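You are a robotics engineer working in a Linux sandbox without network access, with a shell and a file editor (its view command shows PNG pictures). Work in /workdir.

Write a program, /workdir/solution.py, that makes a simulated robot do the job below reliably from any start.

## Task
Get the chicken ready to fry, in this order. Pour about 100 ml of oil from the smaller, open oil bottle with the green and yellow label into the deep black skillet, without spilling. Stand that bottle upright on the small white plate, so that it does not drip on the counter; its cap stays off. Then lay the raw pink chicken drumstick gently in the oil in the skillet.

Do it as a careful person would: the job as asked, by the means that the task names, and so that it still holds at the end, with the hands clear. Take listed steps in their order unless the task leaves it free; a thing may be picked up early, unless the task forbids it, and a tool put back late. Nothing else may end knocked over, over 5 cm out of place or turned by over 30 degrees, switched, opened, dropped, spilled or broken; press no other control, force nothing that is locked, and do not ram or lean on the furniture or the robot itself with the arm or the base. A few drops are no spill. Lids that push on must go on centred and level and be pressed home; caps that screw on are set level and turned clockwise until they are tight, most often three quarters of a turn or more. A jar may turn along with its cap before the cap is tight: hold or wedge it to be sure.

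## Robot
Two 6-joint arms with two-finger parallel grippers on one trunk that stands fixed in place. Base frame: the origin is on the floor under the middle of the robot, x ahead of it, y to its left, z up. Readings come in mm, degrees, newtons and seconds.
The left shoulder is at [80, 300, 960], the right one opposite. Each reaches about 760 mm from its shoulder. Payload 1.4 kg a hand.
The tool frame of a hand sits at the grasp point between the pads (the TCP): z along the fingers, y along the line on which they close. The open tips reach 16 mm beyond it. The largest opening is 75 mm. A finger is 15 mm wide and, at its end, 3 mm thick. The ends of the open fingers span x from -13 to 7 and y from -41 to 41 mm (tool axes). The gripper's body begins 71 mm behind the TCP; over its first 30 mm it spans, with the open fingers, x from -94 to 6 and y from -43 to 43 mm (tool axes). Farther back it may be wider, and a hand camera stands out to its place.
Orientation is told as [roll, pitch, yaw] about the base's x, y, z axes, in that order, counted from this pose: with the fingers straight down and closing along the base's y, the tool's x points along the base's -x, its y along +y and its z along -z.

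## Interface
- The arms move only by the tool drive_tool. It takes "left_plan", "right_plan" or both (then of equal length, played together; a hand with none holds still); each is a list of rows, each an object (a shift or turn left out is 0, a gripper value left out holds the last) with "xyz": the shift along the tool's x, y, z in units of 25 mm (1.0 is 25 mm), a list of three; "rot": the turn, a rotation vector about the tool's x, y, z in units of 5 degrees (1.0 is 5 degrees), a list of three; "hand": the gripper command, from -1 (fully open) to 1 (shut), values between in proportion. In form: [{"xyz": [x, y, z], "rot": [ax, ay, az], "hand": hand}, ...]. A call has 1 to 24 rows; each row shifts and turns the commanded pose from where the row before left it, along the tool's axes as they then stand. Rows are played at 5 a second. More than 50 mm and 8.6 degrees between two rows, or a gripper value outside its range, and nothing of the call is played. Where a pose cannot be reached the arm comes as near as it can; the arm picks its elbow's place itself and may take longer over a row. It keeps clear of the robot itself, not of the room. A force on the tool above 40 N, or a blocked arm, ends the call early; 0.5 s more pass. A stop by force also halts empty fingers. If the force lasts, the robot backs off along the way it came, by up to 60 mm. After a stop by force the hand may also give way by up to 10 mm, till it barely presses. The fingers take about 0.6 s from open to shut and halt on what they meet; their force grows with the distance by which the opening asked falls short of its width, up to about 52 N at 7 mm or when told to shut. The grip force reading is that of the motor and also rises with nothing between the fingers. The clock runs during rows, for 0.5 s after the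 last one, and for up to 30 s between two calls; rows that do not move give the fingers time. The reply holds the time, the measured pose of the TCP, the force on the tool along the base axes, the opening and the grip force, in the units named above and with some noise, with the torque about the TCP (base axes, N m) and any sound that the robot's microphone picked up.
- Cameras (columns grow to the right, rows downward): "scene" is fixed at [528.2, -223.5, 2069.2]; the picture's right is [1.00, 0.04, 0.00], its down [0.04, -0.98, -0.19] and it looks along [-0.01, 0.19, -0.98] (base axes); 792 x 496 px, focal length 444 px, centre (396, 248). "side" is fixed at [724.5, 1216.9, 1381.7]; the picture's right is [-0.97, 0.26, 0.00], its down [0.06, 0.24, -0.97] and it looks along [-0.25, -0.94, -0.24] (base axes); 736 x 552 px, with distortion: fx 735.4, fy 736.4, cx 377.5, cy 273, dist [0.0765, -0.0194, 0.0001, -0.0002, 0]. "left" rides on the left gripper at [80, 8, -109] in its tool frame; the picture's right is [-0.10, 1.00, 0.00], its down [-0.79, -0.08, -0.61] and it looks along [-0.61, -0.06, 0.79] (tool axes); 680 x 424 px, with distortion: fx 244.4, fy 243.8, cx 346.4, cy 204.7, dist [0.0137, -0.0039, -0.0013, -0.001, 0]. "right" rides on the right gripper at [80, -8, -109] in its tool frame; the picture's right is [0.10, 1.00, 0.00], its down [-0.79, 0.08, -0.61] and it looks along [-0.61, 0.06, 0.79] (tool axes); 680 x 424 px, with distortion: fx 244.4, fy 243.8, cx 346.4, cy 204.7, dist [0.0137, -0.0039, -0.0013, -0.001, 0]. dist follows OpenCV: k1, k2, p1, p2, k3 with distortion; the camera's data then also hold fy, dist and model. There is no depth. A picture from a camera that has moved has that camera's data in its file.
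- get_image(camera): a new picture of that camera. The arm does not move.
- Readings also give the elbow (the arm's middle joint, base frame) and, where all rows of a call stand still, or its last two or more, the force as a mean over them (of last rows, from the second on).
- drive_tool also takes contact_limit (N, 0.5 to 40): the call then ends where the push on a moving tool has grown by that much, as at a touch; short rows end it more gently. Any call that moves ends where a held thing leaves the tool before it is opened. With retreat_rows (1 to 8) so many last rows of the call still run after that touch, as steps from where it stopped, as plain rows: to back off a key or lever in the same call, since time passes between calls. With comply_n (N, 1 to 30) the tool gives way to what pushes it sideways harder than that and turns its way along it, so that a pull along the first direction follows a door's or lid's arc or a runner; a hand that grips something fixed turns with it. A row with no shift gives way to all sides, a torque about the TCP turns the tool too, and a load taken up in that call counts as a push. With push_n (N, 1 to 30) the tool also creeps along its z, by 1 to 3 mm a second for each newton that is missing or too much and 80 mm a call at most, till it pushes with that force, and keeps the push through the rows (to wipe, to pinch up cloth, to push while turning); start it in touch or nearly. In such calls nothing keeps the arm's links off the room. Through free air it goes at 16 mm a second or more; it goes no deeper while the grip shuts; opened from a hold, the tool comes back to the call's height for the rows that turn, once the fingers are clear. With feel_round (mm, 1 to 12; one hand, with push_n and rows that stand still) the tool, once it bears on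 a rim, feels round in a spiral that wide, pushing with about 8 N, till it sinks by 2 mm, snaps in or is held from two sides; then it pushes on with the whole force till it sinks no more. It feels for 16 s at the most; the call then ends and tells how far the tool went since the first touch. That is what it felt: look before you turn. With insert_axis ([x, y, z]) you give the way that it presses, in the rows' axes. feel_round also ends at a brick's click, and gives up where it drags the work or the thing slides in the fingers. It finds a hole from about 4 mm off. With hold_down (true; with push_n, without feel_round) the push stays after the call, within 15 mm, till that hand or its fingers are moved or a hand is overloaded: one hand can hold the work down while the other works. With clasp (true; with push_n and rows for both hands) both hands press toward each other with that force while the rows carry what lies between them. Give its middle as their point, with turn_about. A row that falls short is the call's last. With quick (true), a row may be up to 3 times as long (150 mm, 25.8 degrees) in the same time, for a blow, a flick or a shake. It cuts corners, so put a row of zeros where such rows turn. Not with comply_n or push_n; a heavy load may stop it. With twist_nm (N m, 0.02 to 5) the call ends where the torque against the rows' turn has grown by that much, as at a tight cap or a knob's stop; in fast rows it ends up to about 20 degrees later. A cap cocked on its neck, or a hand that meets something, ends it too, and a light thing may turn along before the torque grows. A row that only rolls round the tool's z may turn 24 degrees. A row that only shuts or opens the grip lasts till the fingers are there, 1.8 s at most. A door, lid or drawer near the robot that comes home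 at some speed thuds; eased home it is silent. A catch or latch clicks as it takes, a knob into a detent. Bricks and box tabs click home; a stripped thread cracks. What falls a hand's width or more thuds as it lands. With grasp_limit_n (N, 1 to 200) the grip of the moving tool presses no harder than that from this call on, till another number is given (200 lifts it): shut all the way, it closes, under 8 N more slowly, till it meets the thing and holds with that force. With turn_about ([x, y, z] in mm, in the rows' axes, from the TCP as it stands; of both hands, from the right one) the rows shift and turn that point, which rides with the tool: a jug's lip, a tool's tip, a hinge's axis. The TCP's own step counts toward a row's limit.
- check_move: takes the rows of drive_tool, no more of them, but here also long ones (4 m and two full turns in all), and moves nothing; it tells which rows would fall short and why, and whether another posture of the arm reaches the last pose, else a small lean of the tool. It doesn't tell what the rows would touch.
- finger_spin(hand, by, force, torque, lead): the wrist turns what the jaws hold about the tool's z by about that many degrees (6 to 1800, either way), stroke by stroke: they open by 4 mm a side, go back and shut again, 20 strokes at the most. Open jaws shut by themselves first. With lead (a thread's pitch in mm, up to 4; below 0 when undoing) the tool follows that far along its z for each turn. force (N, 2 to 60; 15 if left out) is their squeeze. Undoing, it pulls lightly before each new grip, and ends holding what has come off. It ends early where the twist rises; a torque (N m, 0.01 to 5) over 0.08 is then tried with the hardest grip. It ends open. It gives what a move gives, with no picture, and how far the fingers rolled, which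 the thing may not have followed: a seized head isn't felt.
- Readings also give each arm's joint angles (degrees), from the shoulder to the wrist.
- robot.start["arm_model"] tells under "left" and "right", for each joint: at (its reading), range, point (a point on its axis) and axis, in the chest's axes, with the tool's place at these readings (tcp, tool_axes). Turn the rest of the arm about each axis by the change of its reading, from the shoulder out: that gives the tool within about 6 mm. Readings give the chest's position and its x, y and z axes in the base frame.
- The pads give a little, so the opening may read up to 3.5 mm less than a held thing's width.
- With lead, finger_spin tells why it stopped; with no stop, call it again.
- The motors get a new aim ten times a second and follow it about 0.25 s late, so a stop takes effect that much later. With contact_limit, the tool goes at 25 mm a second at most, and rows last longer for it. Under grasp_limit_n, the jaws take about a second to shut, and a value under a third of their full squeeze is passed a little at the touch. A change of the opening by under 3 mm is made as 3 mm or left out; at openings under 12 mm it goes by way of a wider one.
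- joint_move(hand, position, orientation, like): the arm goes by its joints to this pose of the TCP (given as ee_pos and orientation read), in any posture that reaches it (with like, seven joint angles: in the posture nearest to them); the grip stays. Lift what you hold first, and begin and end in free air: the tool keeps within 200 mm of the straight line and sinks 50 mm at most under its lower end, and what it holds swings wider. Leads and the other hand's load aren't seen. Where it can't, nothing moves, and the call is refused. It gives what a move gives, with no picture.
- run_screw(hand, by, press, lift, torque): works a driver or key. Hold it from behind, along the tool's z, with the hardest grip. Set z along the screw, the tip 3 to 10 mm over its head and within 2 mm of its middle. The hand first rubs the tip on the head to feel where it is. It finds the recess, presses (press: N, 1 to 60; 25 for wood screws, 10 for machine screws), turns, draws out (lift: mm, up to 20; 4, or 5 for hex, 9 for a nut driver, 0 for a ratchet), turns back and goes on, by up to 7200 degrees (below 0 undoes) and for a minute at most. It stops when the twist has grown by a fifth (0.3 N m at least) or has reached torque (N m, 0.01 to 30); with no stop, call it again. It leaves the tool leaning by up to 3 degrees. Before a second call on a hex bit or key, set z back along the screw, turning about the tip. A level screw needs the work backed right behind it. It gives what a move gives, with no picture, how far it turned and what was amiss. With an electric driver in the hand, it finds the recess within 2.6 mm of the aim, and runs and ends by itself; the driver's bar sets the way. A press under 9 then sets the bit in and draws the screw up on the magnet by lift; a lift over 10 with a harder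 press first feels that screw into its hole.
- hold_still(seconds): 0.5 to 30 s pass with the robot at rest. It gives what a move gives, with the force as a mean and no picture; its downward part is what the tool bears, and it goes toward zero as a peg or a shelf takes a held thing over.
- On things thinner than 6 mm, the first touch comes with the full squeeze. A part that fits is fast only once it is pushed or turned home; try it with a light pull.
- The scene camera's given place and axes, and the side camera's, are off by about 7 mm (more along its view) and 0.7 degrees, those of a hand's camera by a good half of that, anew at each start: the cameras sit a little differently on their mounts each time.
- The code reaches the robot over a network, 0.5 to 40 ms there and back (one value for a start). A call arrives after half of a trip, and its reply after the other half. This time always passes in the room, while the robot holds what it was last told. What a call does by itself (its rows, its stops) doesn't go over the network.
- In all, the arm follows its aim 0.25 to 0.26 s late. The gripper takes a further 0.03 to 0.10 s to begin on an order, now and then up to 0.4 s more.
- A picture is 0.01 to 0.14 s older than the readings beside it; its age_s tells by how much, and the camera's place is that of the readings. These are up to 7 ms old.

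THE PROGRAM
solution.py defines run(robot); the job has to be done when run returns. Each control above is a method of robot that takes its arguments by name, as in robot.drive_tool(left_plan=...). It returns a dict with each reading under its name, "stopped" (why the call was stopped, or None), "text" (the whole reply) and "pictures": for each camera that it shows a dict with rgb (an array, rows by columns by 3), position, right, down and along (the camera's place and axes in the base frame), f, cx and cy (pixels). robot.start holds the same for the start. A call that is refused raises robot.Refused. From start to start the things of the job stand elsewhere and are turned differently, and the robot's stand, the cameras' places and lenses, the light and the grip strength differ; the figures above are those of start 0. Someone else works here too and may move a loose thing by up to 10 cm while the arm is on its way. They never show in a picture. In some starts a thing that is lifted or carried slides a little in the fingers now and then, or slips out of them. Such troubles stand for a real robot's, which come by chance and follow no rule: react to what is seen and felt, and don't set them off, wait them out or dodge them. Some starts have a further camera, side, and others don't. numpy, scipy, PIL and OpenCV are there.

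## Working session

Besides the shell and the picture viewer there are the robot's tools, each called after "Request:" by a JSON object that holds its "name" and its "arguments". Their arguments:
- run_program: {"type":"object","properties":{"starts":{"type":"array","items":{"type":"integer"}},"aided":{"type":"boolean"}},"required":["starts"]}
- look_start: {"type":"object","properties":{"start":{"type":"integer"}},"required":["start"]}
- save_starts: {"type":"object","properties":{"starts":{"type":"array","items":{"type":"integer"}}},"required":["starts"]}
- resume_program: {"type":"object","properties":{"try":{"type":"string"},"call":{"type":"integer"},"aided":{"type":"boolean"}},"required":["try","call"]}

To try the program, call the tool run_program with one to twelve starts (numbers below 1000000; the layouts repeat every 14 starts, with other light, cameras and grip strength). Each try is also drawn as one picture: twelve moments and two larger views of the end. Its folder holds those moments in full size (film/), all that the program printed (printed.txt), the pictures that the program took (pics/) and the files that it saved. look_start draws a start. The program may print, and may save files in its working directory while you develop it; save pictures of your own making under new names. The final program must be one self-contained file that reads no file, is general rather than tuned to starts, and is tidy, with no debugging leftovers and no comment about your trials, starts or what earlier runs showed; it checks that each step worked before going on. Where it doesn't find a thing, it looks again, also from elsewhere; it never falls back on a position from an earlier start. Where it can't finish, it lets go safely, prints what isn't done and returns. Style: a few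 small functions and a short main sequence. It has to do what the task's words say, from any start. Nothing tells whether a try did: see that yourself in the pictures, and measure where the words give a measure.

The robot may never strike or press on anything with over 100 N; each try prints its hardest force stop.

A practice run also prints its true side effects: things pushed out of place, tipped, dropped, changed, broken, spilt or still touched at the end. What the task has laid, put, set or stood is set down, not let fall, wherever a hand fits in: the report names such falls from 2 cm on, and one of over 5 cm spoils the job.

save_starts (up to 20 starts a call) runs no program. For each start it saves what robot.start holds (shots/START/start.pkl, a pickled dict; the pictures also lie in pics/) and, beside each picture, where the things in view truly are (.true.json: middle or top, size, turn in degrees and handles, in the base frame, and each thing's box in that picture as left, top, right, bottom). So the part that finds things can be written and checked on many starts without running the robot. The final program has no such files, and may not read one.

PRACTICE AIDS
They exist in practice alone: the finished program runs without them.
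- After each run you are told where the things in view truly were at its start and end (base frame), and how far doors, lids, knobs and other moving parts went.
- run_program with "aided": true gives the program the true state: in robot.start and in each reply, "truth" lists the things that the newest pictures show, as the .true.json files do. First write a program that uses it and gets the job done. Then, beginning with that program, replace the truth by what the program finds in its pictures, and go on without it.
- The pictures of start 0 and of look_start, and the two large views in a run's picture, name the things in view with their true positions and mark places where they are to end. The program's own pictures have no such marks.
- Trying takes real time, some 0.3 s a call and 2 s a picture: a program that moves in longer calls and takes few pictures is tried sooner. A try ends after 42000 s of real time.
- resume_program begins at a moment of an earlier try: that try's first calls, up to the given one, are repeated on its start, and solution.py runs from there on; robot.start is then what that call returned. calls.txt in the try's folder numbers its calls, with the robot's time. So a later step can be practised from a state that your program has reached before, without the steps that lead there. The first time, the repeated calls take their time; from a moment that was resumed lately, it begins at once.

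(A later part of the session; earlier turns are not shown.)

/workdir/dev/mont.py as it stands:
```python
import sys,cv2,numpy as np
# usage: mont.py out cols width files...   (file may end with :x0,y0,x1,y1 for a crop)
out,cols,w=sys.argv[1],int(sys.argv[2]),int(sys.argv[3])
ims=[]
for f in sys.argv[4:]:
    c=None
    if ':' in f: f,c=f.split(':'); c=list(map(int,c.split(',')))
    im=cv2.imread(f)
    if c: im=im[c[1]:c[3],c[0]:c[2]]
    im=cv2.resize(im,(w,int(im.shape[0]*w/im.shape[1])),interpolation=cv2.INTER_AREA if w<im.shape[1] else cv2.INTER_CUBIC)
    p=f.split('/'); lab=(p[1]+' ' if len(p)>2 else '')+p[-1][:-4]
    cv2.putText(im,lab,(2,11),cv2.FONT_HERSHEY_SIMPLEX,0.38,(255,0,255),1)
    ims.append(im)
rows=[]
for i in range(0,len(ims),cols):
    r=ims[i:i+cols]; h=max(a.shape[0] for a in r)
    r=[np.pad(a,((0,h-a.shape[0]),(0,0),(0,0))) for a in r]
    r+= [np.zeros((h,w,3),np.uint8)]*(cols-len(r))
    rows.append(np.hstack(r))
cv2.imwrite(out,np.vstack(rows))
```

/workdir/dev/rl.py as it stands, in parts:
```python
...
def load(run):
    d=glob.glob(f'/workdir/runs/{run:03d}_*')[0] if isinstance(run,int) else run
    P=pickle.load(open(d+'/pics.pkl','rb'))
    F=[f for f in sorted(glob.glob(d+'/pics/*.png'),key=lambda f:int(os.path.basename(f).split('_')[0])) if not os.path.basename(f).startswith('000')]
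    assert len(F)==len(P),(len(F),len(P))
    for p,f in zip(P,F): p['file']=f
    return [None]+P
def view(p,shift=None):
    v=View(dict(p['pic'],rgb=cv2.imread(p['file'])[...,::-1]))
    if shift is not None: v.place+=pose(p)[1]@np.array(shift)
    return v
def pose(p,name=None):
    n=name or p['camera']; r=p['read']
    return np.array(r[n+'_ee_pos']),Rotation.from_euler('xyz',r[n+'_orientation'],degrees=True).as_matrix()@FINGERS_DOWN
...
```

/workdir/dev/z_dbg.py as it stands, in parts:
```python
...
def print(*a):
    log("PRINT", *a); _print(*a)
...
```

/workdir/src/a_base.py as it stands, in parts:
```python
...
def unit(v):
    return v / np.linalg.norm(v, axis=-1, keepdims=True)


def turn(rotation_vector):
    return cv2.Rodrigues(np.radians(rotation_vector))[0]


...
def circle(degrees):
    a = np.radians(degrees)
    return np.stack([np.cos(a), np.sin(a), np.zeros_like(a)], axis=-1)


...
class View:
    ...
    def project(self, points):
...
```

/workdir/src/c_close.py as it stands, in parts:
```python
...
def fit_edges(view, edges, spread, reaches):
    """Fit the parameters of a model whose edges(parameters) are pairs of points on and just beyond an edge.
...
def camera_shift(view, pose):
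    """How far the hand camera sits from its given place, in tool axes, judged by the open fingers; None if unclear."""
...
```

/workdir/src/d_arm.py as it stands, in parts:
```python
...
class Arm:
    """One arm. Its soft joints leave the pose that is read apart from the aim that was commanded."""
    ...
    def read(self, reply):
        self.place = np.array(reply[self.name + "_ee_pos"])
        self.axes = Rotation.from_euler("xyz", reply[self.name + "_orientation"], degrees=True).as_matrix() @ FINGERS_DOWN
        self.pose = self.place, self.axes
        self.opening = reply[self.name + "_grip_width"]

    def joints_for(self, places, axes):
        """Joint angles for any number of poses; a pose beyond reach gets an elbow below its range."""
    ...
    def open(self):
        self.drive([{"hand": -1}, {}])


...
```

Request:
{"name": "run_program", "arguments": {"starts": [0,2,4,8,10,11,12,13], "aided": true}}

```text
start 0: the program ran to its end; ended at 177 s after 180 calls; force stops 0; side effects: none; picture: runs/013_start0/film.png
truly, at the start (base frame, mm): oil bottle middle [492.0, -184.0, 1031.0], turned -31.0 degrees; deep skillet middle [691.0, 39.0, 962.0], turned 0.0 degrees; side plate middle [514.0, -379.0, 925.0], turned 104.0 degrees; chicken drumstick middle [532.0, 337.0, 938.0], turned 0.0 degrees; chicken tray middle [550.0, 380.0, 929.0], turned 90.0 degrees; right pan cupboard drawer middle [587.0, 370.0, 783.0], slid to 0.0 (shut 0.0, open 360.0); right baking cupboard drawer middle [587.0, -408.0, 783.0], slid to 0.0 (shut 0.0, open 360.0); biscuit middle [448.0, 585.0, 931.0]; biscuit middle [567.0, 581.0, 931.0]; left baking cupboard drawer middle [587.0, -33.0, 783.0], slid to 0.0 (shut 0.0, open 360.0);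 biscuit middle [448.0, 680.0, 931.0]; sour cream tub middle [550.0, -650.0, 954.0], turned 0.0 degrees; lid middle [550.0, -650.0, 991.0], turned 0.0 degrees
truly, at the end (base frame, mm): oil bottle middle [507.0, -376.0, 1038.0], turned -55.0 degrees; deep skillet middle [691.0, 39.0, 962.0], turned 0.0 degrees; side plate middle [514.0, -379.0, 925.0], turned 104.0 degrees; chicken drumstick middle [532.0, 337.0, 938.0], turned 0.0 degrees; chicken tray middle [550.0, 380.0, 929.0], turned 90.0 degrees; biscuit middle [567.0, 581.0, 931.0]; biscuit middle [448.0, 585.0, 931.0]; right pan cupboard drawer middle [587.0, 370.0, 783.0], slid to 0.0 (shut 0.0, open 360.0); biscuit middle [564.0, 678.0, 931.0]; biscuit middle [448.0, 680.0, 931.0]; baking sheet middle [512.0, 728.0, 926.0], turned -1.0 degrees; lid middle [550.0, -650.0, 991.0], turned 0.0 degrees
truly, parts that move: right pan cupboard drawer slides from 0 (shut) to 360 (open) mm: 0 at the start, 0 to 0 on the way, 0 at the end; right baking cupboard drawer slides from 0 (shut) to 360 (open) mm: 0 at the start, 0 to 0 on the way, 0 at the end; left baking cupboard drawer slides from 0 (shut) to 360 (open) mm: 0 at the start, 0 to 0 on the way, 0 at the end
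poured 106 of 344
lay: the hand camera does not show the drumstick where it lay
lay: the hand camera does not show the drumstick where it lay
lay: the hand camera does not show the drumstick where it lay
lay: the hand camera does not show the drumstick where it lay
lay: the hand camera does not show the drumstick where it lay
<run_path>.Unfinished: lay failed 5 times

start 2: the program ran to its end; ended at 40 s after 32 calls; force stops 0; side effects: oil is still touched; picture: runs/013_start2/film.png
truly, at the start (base frame, mm): oil bottle middle [565.0, -179.0, 1031.0], turned 0.0 degrees; deep skillet middle [570.0, 61.0, 962.0], turned -176.0 degrees; side plate middle [535.0, -362.0, 925.0], turned -153.0 degrees; chicken drumstick middle [532.0, 287.0, 938.0], turned 0.0 degrees; chicken tray middle [550.0, 330.0, 929.0], turned 90.0 degrees; biscuit middle [448.0, 535.0, 931.0]; right pan cupboard drawer middle [587.0, 320.0, 783.0], slid to 0.0 (shut 0.0, open 360.0); right baking cupboard drawer middle [587.0, -458.0, 783.0], slid to 0.0 (shut 0.0, open 360.0); biscuit middle [567.0, 531.0, 931.0]; biscuit middle [448.0, 630.0, 931.0]; left baking cupboard drawer middle [587.0, -83.0, 783.0], slid to 0.0 (shut 0.0, open 360.0); biscuit middle [564.0, 628.0, 931.0]; baking sheet middle [512.0, 678.0, 926.0], turned -1.0 degrees
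truly, at the end (base frame, mm): oil bottle middle [564.0, -187.0, 1128.0], turned -1.0 degrees; deep skillet middle [570.0, 61.0, 962.0], turned -176.0 degrees; side plate middle [535.0, -362.0, 925.0], turned -153.0 degrees; chicken drumstick middle [532.0, 287.0, 938.0], turned 0.0 degrees; biscuit middle [448.0, 535.0, 931.0]; chicken tray middle [550.0, 330.0, 929.0], turned 90.0 degrees; left baking cupboard drawer middle [587.0, -83.0, 783.0], slid to 0.0 (shut 0.0, open 360.0); wooden spoon middle [840.0, -350.0, 923.0], turned -177.0 degrees; biscuit middle [448.0, 630.0, 931.0]; biscuit middle [567.0, 531.0, 931.0]; potato masher middle [830.0, -460.0, 945.0], turned 176.0 degrees; right baking cupboard drawer middle [587.0, -458.0, 783.0], slid to 0.0 (shut 0.0, open 360.0)
truly, parts that move: right pan cupboard drawer slides from 0 (shut) to 360 (open) mm: 0 at the start, 0 to 0 on the way, 0 at the end; right baking cupboard drawer slides from 0 (shut) to 360 (open) mm: 0 at the start, 0 to 0 on the way, 0 at the end; left baking cupboard drawer slides from 0 (shut) to 360 (open) mm: 0 at the start, 0 to 0 on the way, 0 at the end
<run_path>.Unfinished: no arm has room for the pouring

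start 4: the program ran to its end; ended at 172 s after 158 calls; force stops 0; side effects: none; picture: runs/013_start4/film.png
truly, at the start (base frame, mm): oil bottle middle [672.0, -153.0, 1031.0], turned -18.0 degrees; deep skillet middle [691.0, 39.0, 962.0], turned 0.0 degrees; side plate middle [530.0, -381.0, 925.0], turned 142.0 degrees; chicken drumstick middle [532.0, 337.0, 938.0], turned 0.0 degrees; chicken tray middle [550.0, 380.0, 929.0], turned 90.0 degrees; right pan cupboard drawer middle [587.0, 370.0, 783.0], slid to 0.0 (shut 0.0, open 360.0); right baking cupboard drawer middle [587.0, -408.0, 783.0], slid to 0.0 (shut 0.0, open 360.0); biscuit middle [448.0, 585.0, 931.0]; biscuit middle [567.0, 581.0, 931.0]; left baking cupboard drawer middle [587.0, -33.0, 783.0], slid to 0.0 (shut 0.0, open 360.0); biscuit middle [448.0, 680.0, 931.0]; sour cream tub middle [550.0, -650.0, 954.0], turned 0.0 degrees; lid middle [550.0, -650.0, 991.0], turned 0.0 degrees
truly, at the end (base frame, mm): oil bottle middle [530.0, -380.0, 1038.0], turned -43.0 degrees; deep skillet middle [691.0, 39.0, 962.0], turned 0.0 degrees; side plate middle [530.0, -381.0, 925.0], turned 142.0 degrees; chicken drumstick middle [578.0, 34.0, 939.0], turned -33.0 degrees; chicken tray middle [550.0, 380.0, 929.0], turned 90.0 degrees; biscuit middle [448.0, 585.0, 931.0]; lid middle [550.0, -650.0, 991.0], turned 0.0 degrees; biscuit middle [567.0, 581.0, 931.0]; biscuit middle [448.0, 680.0, 931.0]; sour cream tub middle [550.0, -650.0, 954.0], turned 0.0 degrees
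truly, parts that move: right pan cupboard drawer slides from 0 (shut) to 360 (open) mm: 0 at the start, 0 to 0 on the way, 0 at the end; right baking cupboard drawer slides from 0 (shut) to 360 (open) mm: 0 at the start, 0 to 0 on the way, 0 at the end; left baking cupboard drawer slides from 0 (shut) to 360 (open) mm: 0 at the start, 0 to 0 on the way, 0 at the end
poured 101 of 336

start 8: the program ran to its end; ended at 169 s after 162 calls; force stops 0; side effects: none; picture: runs/013_start8/film.png
truly, at the start (base frame, mm): oil bottle middle [565.0, -79.0, 1031.0], turned 0.0 degrees; deep skillet middle [691.0, 89.0, 962.0], turned 0.0 degrees; side plate middle [532.0, -345.0, 925.0], turned 28.0 degrees; chicken drumstick middle [532.0, 387.0, 938.0], turned 0.0 degrees; chicken tray middle [550.0, 430.0, 929.0], turned 90.0 degrees; right baking cupboard drawer middle [587.0, -358.0, 783.0], slid to 0.0 (shut 0.0, open 360.0); right pan cupboard drawer middle [587.0, 420.0, 783.0], slid to 0.0 (shut 0.0, open 360.0); biscuit middle [448.0, 635.0, 931.0]; sour cream tub middle [550.0, -600.0, 954.0], turned 0.0 degrees; lid middle [550.0, -600.0, 991.0], turned 0.0 degrees; left baking cupboard drawer middle [587.0, 17.0, 783.0], slid to 0.0 (shut 0.0, open 360.0); biscuit middle [567.0, 631.0, 931.0]
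truly, at the end (base frame, mm): oil bottle middle [531.0, -347.0, 1038.0], turned -28.0 degrees; deep skillet middle [691.0, 89.0, 962.0], turned 0.0 degrees; side plate middle [532.0, -345.0, 925.0], turned 28.0 degrees; chicken drumstick middle [570.0, 92.0, 939.0], turned -25.0 degrees; chicken tray middle [550.0, 430.0, 929.0], turned 90.0 degrees; lid middle [550.0, -600.0, 991.0], turned 0.0 degrees; biscuit middle [448.0, 635.0, 931.0]; sour cream tub middle [550.0, -600.0, 954.0], turned 0.0 degrees
truly, parts that move: right baking cupboard drawer slides from 0 (shut) to 360 (open) mm: 0 at the start, 0 to 0 on the way, 0 at the end; right pan cupboard drawer slides from 0 (shut) to 360 (open) mm: 0 at the start, 0 to 0 on the way, 0 at the end; left baking cupboard drawer slides from 0 (shut) to 360 (open) mm: 0 at the start, 0 to 0 on the way, 0 at the end
poured 113 of 291

start 10: the program ran to its end; ended at 172 s after 164 calls; force stops 0; side effects: chicken was dropped, not set down; chicken drumstick was let fall 7 cm into its place; picture: runs/013_start10/film.png
truly, at the start (base frame, mm): oil bottle middle [437.0, -154.0, 1031.0], turned 78.0 degrees; deep skillet middle [691.0, 39.0, 962.0], turned 0.0 degrees; side plate middle [495.0, -352.0, 925.0], turned -2.0 degrees; chicken drumstick middle [532.0, 337.0, 938.0], turned 0.0 degrees; chicken tray middle [550.0, 380.0, 929.0], turned 90.0 degrees; right pan cupboard drawer middle [587.0, 370.0, 783.0], slid to 0.0 (shut 0.0, open 360.0); biscuit middle [448.0, 585.0, 931.0]; right baking cupboard drawer middle [587.0, -408.0, 783.0], slid to 0.0 (shut 0.0, open 360.0); left baking cupboard drawer middle [587.0, -33.0, 783.0], slid to 0.0 (shut 0.0, open 360.0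); biscuit middle [567.0, 581.0, 931.0]; biscuit middle [448.0, 680.0, 931.0]
truly, at the end (base frame, mm): oil bottle middle [489.0, -356.0, 1038.0], turned 41.0 degrees; deep skillet middle [691.0, 39.0, 962.0], turned 0.0 degrees; side plate middle [495.0, -352.0, 925.0], turned -2.0 degrees; chicken drumstick middle [544.0, 93.0, 950.0], turned 153.0 degrees; chicken tray middle [553.0, 377.0, 929.0], turned 90.0 degrees; biscuit middle [448.0, 585.0, 931.0]; biscuit middle [567.0, 581.0, 931.0]; biscuit middle [448.0, 680.0, 931.0]; lid middle [550.0, -650.0, 991.0], turned 0.0 degrees
truly, parts that move: right pan cupboard drawer slides from 0 (shut) to 360 (open) mm: 0 at the start, 0 to 0 on the way, 0 at the end; right baking cupboard drawer slides from 0 (shut) to 360 (open) mm: 0 at the start, 0 to 0 on the way, 0 at the end; left baking cupboard drawer slides from 0 (shut) to 360 (open) mm: 0 at the start, 0 to 0 on the way, 0 at the end
poured 98 of 364
carry_to_skillet: the left arm was stopped: stopped in row 20 (left hand): the held thing left the tool; the commanded pose is now the measured one

start 11: the program ran to its end; ended at 159 s after 118 calls; force stops 0; side effects: none; picture: runs/013_start11/film.png
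truly, at the start (base frame, mm): oil bottle middle [561.0, 309.0, 1031.0], turned 45.0 degrees; deep skillet middle [531.0, 516.0, 962.0], turned 45.0 degrees; side plate middle [705.0, 144.0, 925.0], turned -116.0 degrees; chicken drumstick middle [209.0, 614.0, 938.0], turned 45.0 degrees; chicken tray middle [191.0, 658.0, 929.0], turned 135.0 degrees; right pan cupboard drawer middle [224.0, 677.0, 783.0], slid to 0.0 (shut 0.0, open 360.0); left baking cupboard drawer middle [509.0, 392.0, 783.0], slid to 0.0 (shut 0.0, open 360.0); biscuit middle [-26.0, 730.0, 931.0]; biscuit middle [61.0, 811.0, 931.0]
truly, at the end (base frame, mm): oil bottle middle [703.0, 145.0, 1038.0], turned 32.0 degrees; deep skillet middle [531.0, 516.0, 962.0], turned 45.0 degrees; side plate middle [705.0, 144.0, 925.0], turned -116.0 degrees; chicken drumstick middle [209.0, 614.0, 938.0], turned 45.0 degrees; chicken tray middle [191.0, 658.0, 929.0], turned 135.0 degrees; right pan cupboard drawer middle [224.0, 677.0, 783.0], slid to 0.0 (shut 0.0, open 360.0); biscuit middle [61.0, 811.0, 931.0]; biscuit middle [-26.0, 730.0, 931.0]; biscuit middle [-10.0, 878.0, 931.0]; biscuit middle [-93.0, 798.0, 931.0]; left baking cupboard drawer middle [509.0, 392.0, 783.0], slid to 0.0 (shut 0.0, open 360.0); baking sheet middle [-82.0, 877.0, 926.0], turned 44.0 degrees; lid middle [460.0, 955.0, 923.0], turned 45.0 degrees
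truly, parts that move: right pan cupboard drawer slides from 0 (shut) to 360 (open) mm: 0 at the start, 0 to 0 on the way, 0 at the end; left baking cupboard drawer slides from 0 (shut) to 360 (open) mm: 0 at the start, 0 to 0 on the way, 0 at the end; right baking cupboard drawer slides from 0 (shut) to 360 (open) mm: 0 at the start, 0 to 0 on the way, 0 at the end
poured 101 of 271
lay: the left arm did not arrive
lay: the left arm did not arrive
lay: the left arm did not arrive
lay: the left arm did not arrive
lay: the left arm did not arrive
<run_path>.Unfinished: lay failed 5 times

start 12: the program ran to its end; ended at 148 s after 130 calls; force stops 4, the hardest at 40 N; side effects: chicken drumstick was let fall 3 cm into its place; picture: runs/013_start12/film.png
truly, at the start (base frame, mm): oil bottle middle [309.0, -561.0, 1031.0], turned -45.0 degrees; deep skillet middle [516.0, -531.0, 962.0], turned -45.0 degrees; side plate middle [128.0, -650.0, 925.0], turned 103.0 degrees; chicken drumstick middle [614.0, -209.0, 938.0], turned -45.0 degrees; left baking cupboard drawer middle [392.0, -509.0, 783.0], slid to 0.0 (shut 0.0, open 360.0); wooden spoon middle [382.0, -877.0, 923.0], turned 138.0 degrees; potato masher middle [297.0, -948.0, 945.0], turned 131.0 degrees
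truly, at the end (base frame, mm): oil bottle middle [140.0, -644.0, 1038.0], turned -83.0 degrees; deep skillet middle [516.0, -531.0, 962.0], turned -45.0 degrees; side plate middle [128.0, -650.0, 925.0], turned 103.0 degrees; chicken drumstick middle [588.0, -217.0, 938.0], turned -45.0 degrees; chicken tray middle [660.0, -189.0, 929.0], turned 45.0 degrees; right pan cupboard drawer middle [677.0, -224.0, 783.0], slid to 0.0 (shut 0.0, open 360.0); biscuit middle [811.0, -61.0, 931.0]; biscuit middle [730.0, 26.0, 931.0]; biscuit middle [878.0, 10.0, 931.0]; biscuit middle [798.0, 93.0, 931.0]; baking sheet middle [877.0, 82.0, 926.0], turned -46.0 degrees; left baking cupboard drawer middle [392.0, -509.0, 783.0], slid to 0.0 (shut 0.0, open 360.0); lid middle [955.0, -460.0, 923.0], turned -45.0 degrees
truly, parts that move: left baking cupboard drawer slides from 0 (shut) to 360 (open) mm: 0 at the start, 0 to 0 on the way, 0 at the end; right pan cupboard drawer slides from 0 (shut) to 360 (open) mm: 0 at the start, 0 to 0 on the way, 0 at the end; left pan cupboard drawer slides from 0 (shut) to 360 (open) mm: 0 at the start, 0 to 0 on the way, 0 at the end
poured 112 of 330
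lay: the right arm was stopped: stopped in row 1 (right hand): the arm was blocked; the commanded pose is now the measured one
lay: the right arm was stopped: stopped in row 2 (right hand): the force on the tool passed its limit at 40 N (the readings are from after the stop); the commanded pose is now the measured one
lay: the right arm was stopped: stopped in row 3 (right hand): the force on the tool passed its limit at 40 N (the readings are from after the stop); the commanded pose is now the measured one
lay: the right arm was stopped: stopped in row 3 (right hand): the force on the tool passed its limit at 40 N (the readings are from after the stop); the commanded pose is now the measured one
lay: the right arm was stopped: stopped in row 3 (right hand): the force on the tool passed its limit at 40 N (the readings are from after the stop); the commanded pose is now the measured one
<run_path>.Unfinished: lay failed 5 times

start 13: the program ran to its end; ended at 169 s after 161 calls; force stops 0; side effects: none; picture: runs/013_start13/film.png
truly, at the start (base frame, mm): oil bottle middle [704.0, -155.0, 1031.0], turned 8.0 degrees; deep skillet middle [741.0, 39.0, 962.0], turned 0.0 degrees; side plate middle [580.0, -352.0, 925.0], turned 140.0 degrees; chicken drumstick middle [582.0, 337.0, 938.0], turned 0.0 degrees; chicken tray middle [600.0, 380.0, 929.0], turned 90.0 degrees; biscuit middle [498.0, 585.0, 931.0]; right pan cupboard drawer middle [637.0, 370.0, 783.0], slid to 0.0 (shut 0.0, open 360.0); right baking cupboard drawer middle [637.0, -408.0, 783.0], slid to 0.0 (shut 0.0, open 360.0); biscuit middle [617.0, 581.0, 931.0]; biscuit middle [498.0, 680.0, 931.0]; left baking cupboard drawer middle [637.0, -33.0, 783.0],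 slid to 0.0 (shut 0.0, open 360.0)
truly, at the end (base frame, mm): oil bottle middle [586.0, -353.0, 1038.0], turned -14.0 degrees; deep skillet middle [741.0, 39.0, 962.0], turned 0.0 degrees; side plate middle [580.0, -352.0, 925.0], turned 140.0 degrees; chicken drumstick middle [613.0, 46.0, 939.0], turned -27.0 degrees; biscuit middle [498.0, 585.0, 931.0]; chicken tray middle [600.0, 379.0, 929.0], turned 90.0 degrees
truly, parts that move: right pan cupboard drawer slides from 0 (shut) to 360 (open) mm: 0 at the start, 0 to 0 on the way, 0 at the end; right baking cupboard drawer slides from 0 (shut) to 360 (open) mm: 0 at the start, 0 to 0 on the way, 0 at the end; left baking cupboard drawer slides from 0 (shut) to 360 (open) mm: 0 at the start, 0 to 0 on the way, 0 at the end
poured 103 of 358
```

```bash
cd /workdir; for s in 10 11 12; do echo == $s; sed -n '/bottle off/,$p' runs/013_start$s/log.txt | cut -c1-230 | head -14; done; for s in 0 4 8 13; do echo == $s;  grep "sight\| grip \|down" runs/013_start$s/log.txt | cut -c1-150; done; python3 dev/mont.py /tmp/m.png 3 560 $(ls runs/013_start0/pics/*left.png | tail -1) $(ls runs/013_start10/pics/*left.png | tail -4)  $(ls runs/013_start12/pics/*right.png | tail -4)
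```

```text
== 10
 128.2 p49 bottle off centre [-7.0 -5.0 0.0]
 132.9 p51 sight [511.8 336.4 915.0] 6.8 53.5 [510.6 336.5 939.1] [507.5 351.8 1035.3]
 134.3 p52 sight [509.7 336.1 915.0] 6.4 51.4 [513.9 336.3 935.8] [510.5 335.6 1016.1]
 141.0 p52 grip 48.8 [518.3 336.0 937.8]
 145.2 p53 grip 47.1 [516.7 335.7 1028.0]
 150.1 p54 REPLY stopped in row 20 (left hand): the held thing left the tool; the commanded pose is now the measured one stopped in row 20 (left hand): the held thing left the tool; the commanded pose is now the measured one
 150.1 p54 PRINT carry_to_skillet: the left arm was stopped: stopped in row 20 (left hand): the held thing left the tool; the commanded pose is now the measured one
 152.0 p55 watch skillet [0.0 0.0 0.0]
 160.7 p55 down [13.6 -9.3 26.2] [0.0 0.0 -4.0]
 172.3 p56 drumstick off centre [-29.5 55.3 0.0]
== 11
 106.2 p25 bottle off centre [3.0 0.5 0.0]
 111.8 p26 PRINT lay: the left arm did not arrive
 123.4 p27 PRINT lay: the left arm did not arrive
 135.3 p28 PRINT lay: the left arm did not arrive
 147.3 p29 PRINT lay: the left arm did not arrive
 159.0 p30 PRINT lay: the left arm did not arrive
 159.0 p30 Traceback (most recent call last):
  File "solution.py", line 1014, in run
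    _run(_Spy(robot))
    ~~~~^^^^^^^^^^^^^
  File "solution.py", line 979, in run
    attempt(chicken.lay)
    ~~~~~~~^^^^^^^^^^^^^
  File "solution.py", line 613, in attempt
== 12
 120.2 p35 bottle off centre [10.0 4.0 0.0]
 126.1 p37 sight [613.8 -192.6 915.0] -38.5 55.7 [607.1 -189.3 944.3] [585.7 -209.1 1037.8]
 129.7 p38 sight [608.5 -189.3 915.0] -38.5 53.8 [606.7 -188.1 945.8] [605.1 -188.9 1015.7]
 136.4 p38 grip 45.4 [605.8 -187.6 954.8]
 138.7 p39 REPLY None right hand out of reach, approached as far as the arm can: row 9 (row 9: the arm can't take that pose from this posture; short by 4.0 mm and 0.0 degrees)
 139.9 p39 REPLY stopped in row 1 (right hand): the arm was blocked; the commanded pose is now the measured one right hand out of reach, approached as far as the arm can: row 1 (row 1: the arm can't take that pose from this postur
 139.9 p39 PRINT lay: the right arm was stopped: stopped in row 1 (right hand): the arm was blocked; the commanded pose is now the measured one
 141.2 p39 REPLY stopped in row 2 (right hand): the force on the tool passed its limit at 40 N (the readings are from after the stop); the commanded pose is now the measured one stopped in row 2 (right hand): the force on the tool
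 141.2 p39 PRINT lay: the right arm was stopped: stopped in row 2 (right hand): the force on the tool passed its limit at 40 N (the readings are from after the stop); the commanded pose is now the measured one
 143.3 p39 REPLY stopped in row 3 (right hand): the force on the tool passed its limit at 40 N (the readings are from after the stop); the commanded pose is now the measured one right hand out of reach, approached as far as the ar
 143.3 p39 PRINT lay: the right arm was stopped: stopped in row 3 (right hand): the force on the tool passed its limit at 40 N (the readings are from after the stop); the commanded pose is now the measured one
 145.5 p39 REPLY stopped in row 3 (right hand): the force on the tool passed its limit at 40 N (the readings are from after the stop); the commanded pose is now the measured one right hand out of reach, approached as far as the ar
 145.5 p39 PRINT lay: the right arm was stopped: stopped in row 3 (right hand): the force on the tool passed its limit at 40 N (the readings are from after the stop); the commanded pose is now the measured one
 147.9 p39 REPLY stopped in row 3 (right hand): the force on the tool passed its limit at 40 N (the readings are from after the stop); the commanded pose is now the measured one right hand out of reach, approached as far as the ar
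== 0
 123.3 p53 down [-2.4 0.4 -1.0] [-0.0 0.0 -4.0]
== 4
 116.7 p43 down [-3.2 -1.3 -2.9] [0.0 0.0 -4.0]
 117.8 p43 down [-2.1 -1.1 -3.2] [0.0 0.0 -9.0]
 135.6 p47 sight [501.5 337.5 915.0] 4.9 52.0 [504.2 337.2 935.5] [502.4 348.3 1034.5]
 136.8 p48 sight [504.9 337.1 915.0] 4.5 51.9 [507.8 337.1 933.2] [505.7 336.2 1013.6]
 143.5 p48 grip 49.0 [508.2 336.6 931.8]
 146.9 p49 grip 49.3 [506.6 336.4 1023.3]
 159.4 p51 down [1.0 -0.8 4.6] [0.0 0.0 -4.0]
== 8
 114.0 p44 down [-1.5 0.7 -4.2] [0.0 0.0 -4.0]
 115.2 p44 down [-0.1 -0.4 -4.2] [0.0 0.0 -9.0]
 132.1 p48 sight [508.3 389.2 915.0] 4.7 49.2 [518.5 388.9 928.1] [512.6 381.1 1034.9]
 134.2 p49 sight [513.1 387.0 915.0] 4.0 54.1 [510.4 387.1 930.3] [518.8 389.6 1000.3]
 141.3 p49 grip 49.0 [511.5 387.4 937.9]
 144.9 p50 grip 49.0 [510.7 387.8 1029.2]
 157.5 p52 down [-1.9 0.0 1.5] [0.0 0.0 -4.0]
== 13
 114.1 p46 down [0.5 -0.8 -0.3] [0.0 0.0 -4.0]
 132.1 p50 sight [563.7 334.2 915.0] 6.5 53.5 [562.3 334.2 939.2] [558.7 331.1 1033.6]
 134.6 p51 sight [551.0 334.0 915.0] 5.2 49.5 [559.7 334.8 932.3] [562.1 334.1 1012.0]
 141.4 p51 grip 49.3 [558.7 334.7 935.4]
 144.9 p52 grip 49.3 [558.4 334.4 1028.0]
 156.4 p54 down [2.2 -1.8 2.6] [0.0 -0.0 -4.0]
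```

View /tmp/m.png

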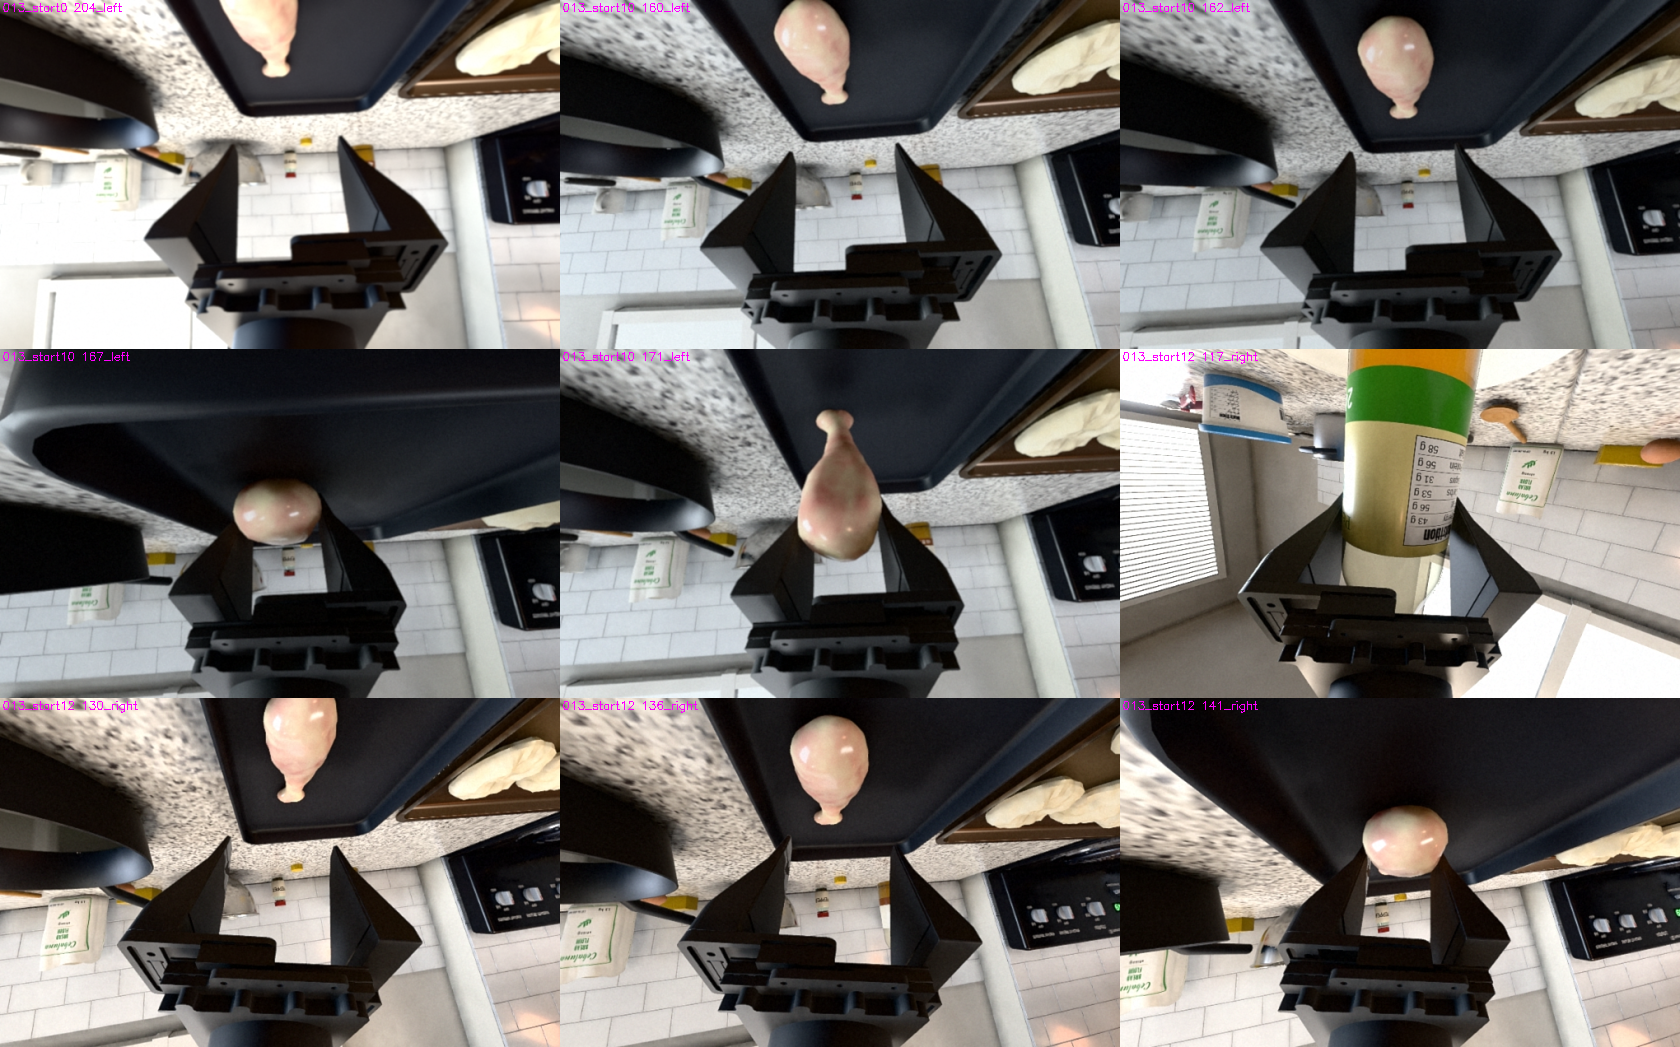

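```bash
cd /workdir && sed -n '116,128p' runs/013_start12/calls.txt | cut -c1-200; cat > /tmp/a.py <<'E'
exec(open('/workdir/dev/rl.py').read())
P=load('/workdir/runs/013_start12'); a=Arm(types.SimpleNamespace(start=P[1]['read']),'right')
for i in (36,37,38,39): print(i,P[i]['read']['right_joint angles'],a.joints_for(*pose(P[i],'right')))
P=load('/workdir/runs/013_start11'); a=Arm(types.SimpleNamespace(start=P[1]['read']),'left')
for i in (26,27): print(i,P[i]['read']['left_joint angles'],a.joints_for(*pose(P[i],'left')))
E
python3 /tmp/a.py; ls runs/013_start12/film runs/013_start11/film | tr '\n' ' '; sed -n '88,100p' runs/013_start11/calls.txt | cut -c1-200;  python3 dev/mont.py /tmp/m.png 2 700 $(ls runs/013_start12/film/* | tail -4) $(ls runs/013_start11/film/* | tail -6 | head -2)
```

```text
116 129.7 s drive_tool
117 129.7 s get_image
118 130.9 s drive_tool
119 133.1 s drive_tool
120 136.4 s drive_tool
121 136.4 s get_image
122 138.7 s drive_tool
123 139.9 s drive_tool
124 141.2 s drive_tool
125 142.1 s drive_tool
126 143.3 s drive_tool
127 144.2 s drive_tool
128 145.5 s drive_tool
36 [-10.2, -57.5, 0.0, 130.0, 32.9, 90.1, -0.1] [-10.2 -57.4 116.2  46.7   0.1  -0.1]
37 [14.4, 38.7, 0.0, 45.2, 62.6, 116.4, 52.9] [14.4 38.8 31.4 76.4 26.4 52.9]
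38 [15.7, 46.6, 0.0, 36.3, 64.0, 115.3, 50.6] [15.7 46.6 22.7 77.6 25.3 50.6]
39 [15.8, 39.8, 0.0, 63.2, 41.9, 115.3, 50.7] [15.8 39.7 49.5 55.5 25.2 50.7]
26 [-13.2, -63.6, 0.0, 138.1, 23.6, 85.5, 1.2] [ 13.2 -63.6 124.3  37.4   4.5  -1.2]
27 [-13.3, -63.4, 0.0, 137.5, 25.1, 85.8, 1.5] [ 13.2 -63.4 123.8  38.8   4.1  -1.5]
runs/013_start11/film: 00_0s.png 01_13s.png 02_23s.png 03_34s.png 04_52s.png 05_69s.png 06_84s.png 07_97s.png 08_107s.png 09_125s.png 10_142s.png 11_159s.png  runs/013_start12/film: 00_0s.png 01_13s.png 02_17s.png 03_39s.png 04_51s.png 05_62s.png 06_78s.png 07_89s.png 08_107s.png 09_120s.png 10_127s.png 11_148s.png 88 106.6 s get_image
89 108.2 s drive_tool
90 111.8 s drive_tool
91 112.7 s drive_tool
92 113.8 s drive_tool
93 115.1 s drive_tool
94 118.5 s drive_tool
95 118.5 s get_image
96 119.8 s drive_tool
97 123.4 s drive_tool
98 124.3 s drive_tool
99 125.4 s drive_tool
100 126.8 s drive_tool
```

View /tmp/m.png

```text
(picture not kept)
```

```bash
cd /workdir; grep REPLY runs/013_start11/log.txt | cut -c1-200 | head -3; python3 dev/mont.py /tmp/m.png 4 400 $(for r in 010_start1 013_start4 013_start8 013_start13; do for f in $(ls runs/$r/pics/*left.png | tail -2); do echo $f:200,40,480,300; done; done)
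```

```text
  84.3 p21 REPLY None left hand out of reach, approached as far as the arm can: row 1 (row 1: the arm is stretched; short by 10.0 mm and 1.0 degrees)
```

View /tmp/m.png

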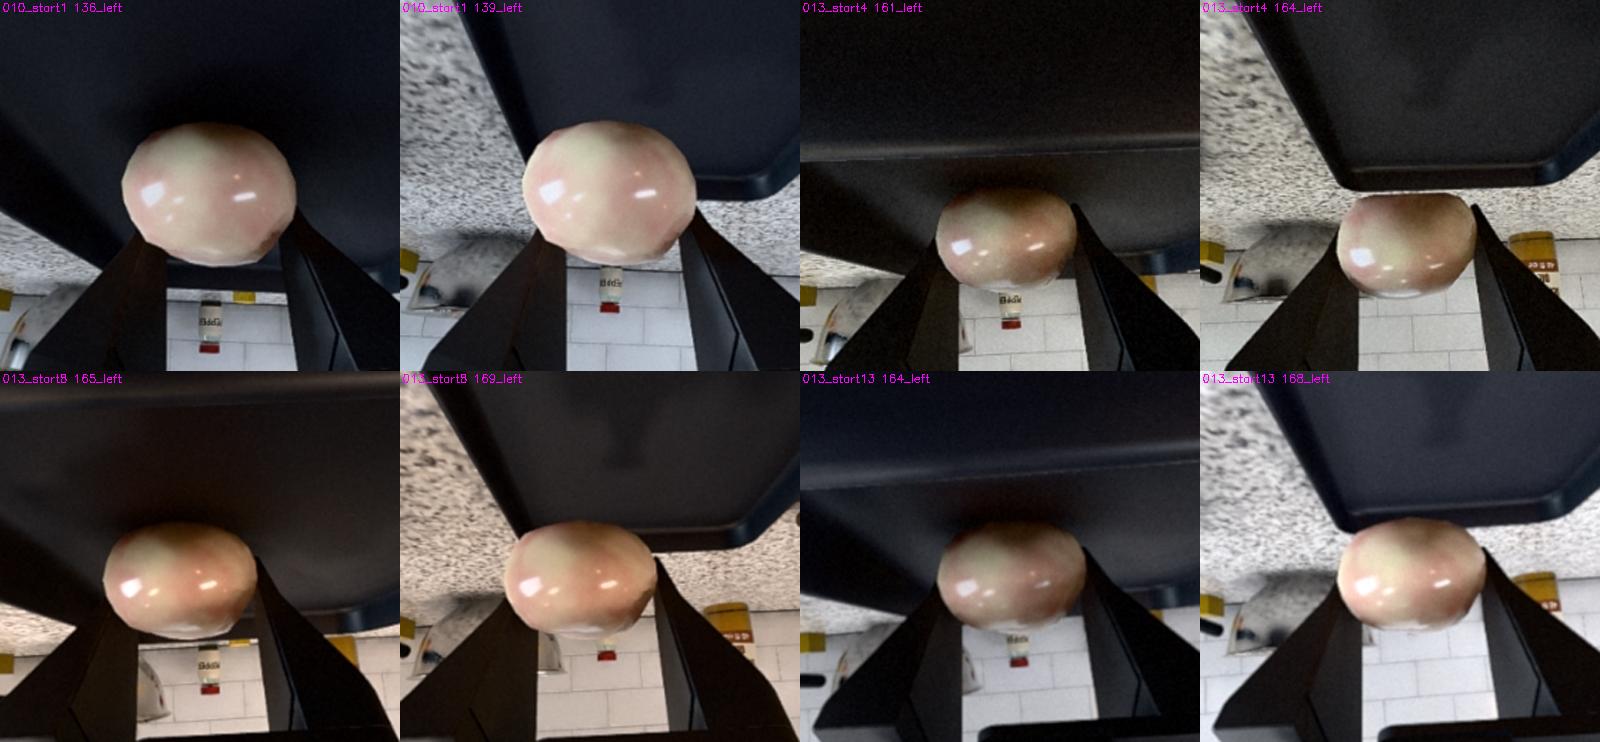

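```bash
cd /workdir && cat >> src/c_close.py <<'E'
def measure_meat(view, guess, yaw):
    """Middle of the drumstick's egg-shaped meat from its outline, leaving out the side toward the bone, or None."""
    frame = turn(Z * yaw) * MEAT_RADII

    def edges(change):
        eye = np.linalg.solve(frame, view.place - guess - change)
        side = unit(np.cross(eye, X))
        ring = circle(np.arange(60, 301, 5)) @ [np.cross(side, unit(eye)), side, eye]
        on = eye / (eye @ eye) + ring * np.sqrt(abs(1 - 1 / (eye @ eye)))
        return guess + change + on @ frame.T, guess + change + (on + ring / 20) @ frame.T

    change, met = fit_edges(view, edges, np.full(3, 20.0), (16, 8, 4, 3))
    log("meat met", met * 100, change)  #dbg
    return guess + change if met > 0.5 else None


E
cat > /tmp/a.py <<'E'
exec(open('/workdir/dev/rl.py').read())
S=[]
for r in ['010_start1','013_start4','013_start8','013_start10','013_start12','013_start13']:
    P=load('/workdir/runs/'+r)
    for l in open('/workdir/runs/'+r+'/log.txt'):
        if ' sight ' in l:
            w=l.replace('[','').replace(']','').split(); i=int(w[1][1:]); sh=camera_shift(view(P[i]),pose(P[i]))
            S.append((P[i],view(P[i],sh),np.array(w[8:11],float),float(w[6]),sh))
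print([t for t in P[1]['truth'] if 'chick' in t['name']])
M=[]
def log(*a): M.append(a[1])
for a in (30,33,36,39,42):
    row=[]
    for c in (18,20,22):
        MEAT_RADII=(a,26.5,c); M.clear()
        for p,v,g,y,sh in S: measure_meat(v,g-8*circle(y),y)
        row.append(np.mean(M))
    print(a,np.array(row))
MEAT_RADII=(36,26.5,20); ims=[]
for p,v,g,y,sh in S:
    m=measure_meat(v,g-8*circle(y),y); print(sh,M[-1].round(),m,g)
    m=g if m is None else m
    fr=turn(Z*y)*MEAT_RADII; eye=np.linalg.solve(fr,v.place-m); side=unit(np.cross(eye,X)); ring=circle(np.arange(0,360,10))@[np.cross(side,unit(eye)),side,eye]
    U=v.project(m+(eye/(eye@eye)+ring*np.sqrt(1-1/(eye@eye)))@fr.T); x0=int(U[:,0].mean()-65)
    im=cv2.resize(cv2.imread(p['file'])[:170,x0:x0+130],None,fx=2,fy=2,interpolation=cv2.INTER_CUBIC)
    for u in U: cv2.circle(im,(int((u[0]+.5-x0)*2),int((u[1]+.5)*2)),1,(0,255,0),-1)
    ims.append(im)
cv2.imwrite('/tmp/m.png',np.vstack([np.hstack(ims[::2]),np.hstack(ims[1::2])]))
E
python3 /tmp/a.py
```

```text
[{'name': 'chicken drumstick', 'centre': [582.0, 337.0, 938.0], 'size': [128.0, 53.0, 38.0], 'yaw': 0.0, 'tilt': 0, 'foot_top_z': [919.0, 957.0]}, {'name': 'chicken tray', 'centre': [600.0, 380.0, 929.0], 'size': [210.0, 290.0, 28.0], 'yaw': 90.0, 'tilt': 0, 'foot_top_z': [915.0, 943.0]}]
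30 [46.1 46.9 46.1]
33 [50.3 47.4 46.6]
36 [48.8 49.3 47.1]
39 [47.3 46.3 44.2]
42 [42.9 41.5 39.1]
[ 0.1 -3.4  0.4] 47.0 None [472.1 295.6 944.6]
[ 2.8 -3.7  4.1] 45.0 None [470.9 297.  944.4]
[ 6.6 -1.1 -4.4] 51.0 [504.5 337.  928.6] [504.2 337.2 935.5]
[ 5.7 -1.  -5.1] 65.0 [505.3 337.8 931.2] [507.8 337.1 933.2]
[2.9 6.3 0.7] 31.0 None [518.5 388.9 928.1]
[ 2.4  6.4 -0.9] 63.0 [505.5 387.7 928.5] [510.4 387.1 930.3]
[ 7.   1.  -3.2] 55.0 [506.9 336.2 933.3] [510.6 336.5 939.1]
[ 6.1  0.6 -4. ] 65.0 [506.3 336.1 935.1] [513.9 336.3 935.8]
[ 5.5  2.7 -4.4] 45.0 None [ 607.1 -189.3  944.3]
[ 4.   2.5 -7.7] 65.0 [ 596.3 -180.8  948.7] [ 606.7 -188.1  945.8]
[-1.1 -3.7 -3.5] 29.0 None [562.3 334.2 939.2]
[-4.4 -3.9 -6.3] 31.0 None [559.7 334.8 932.3]
```

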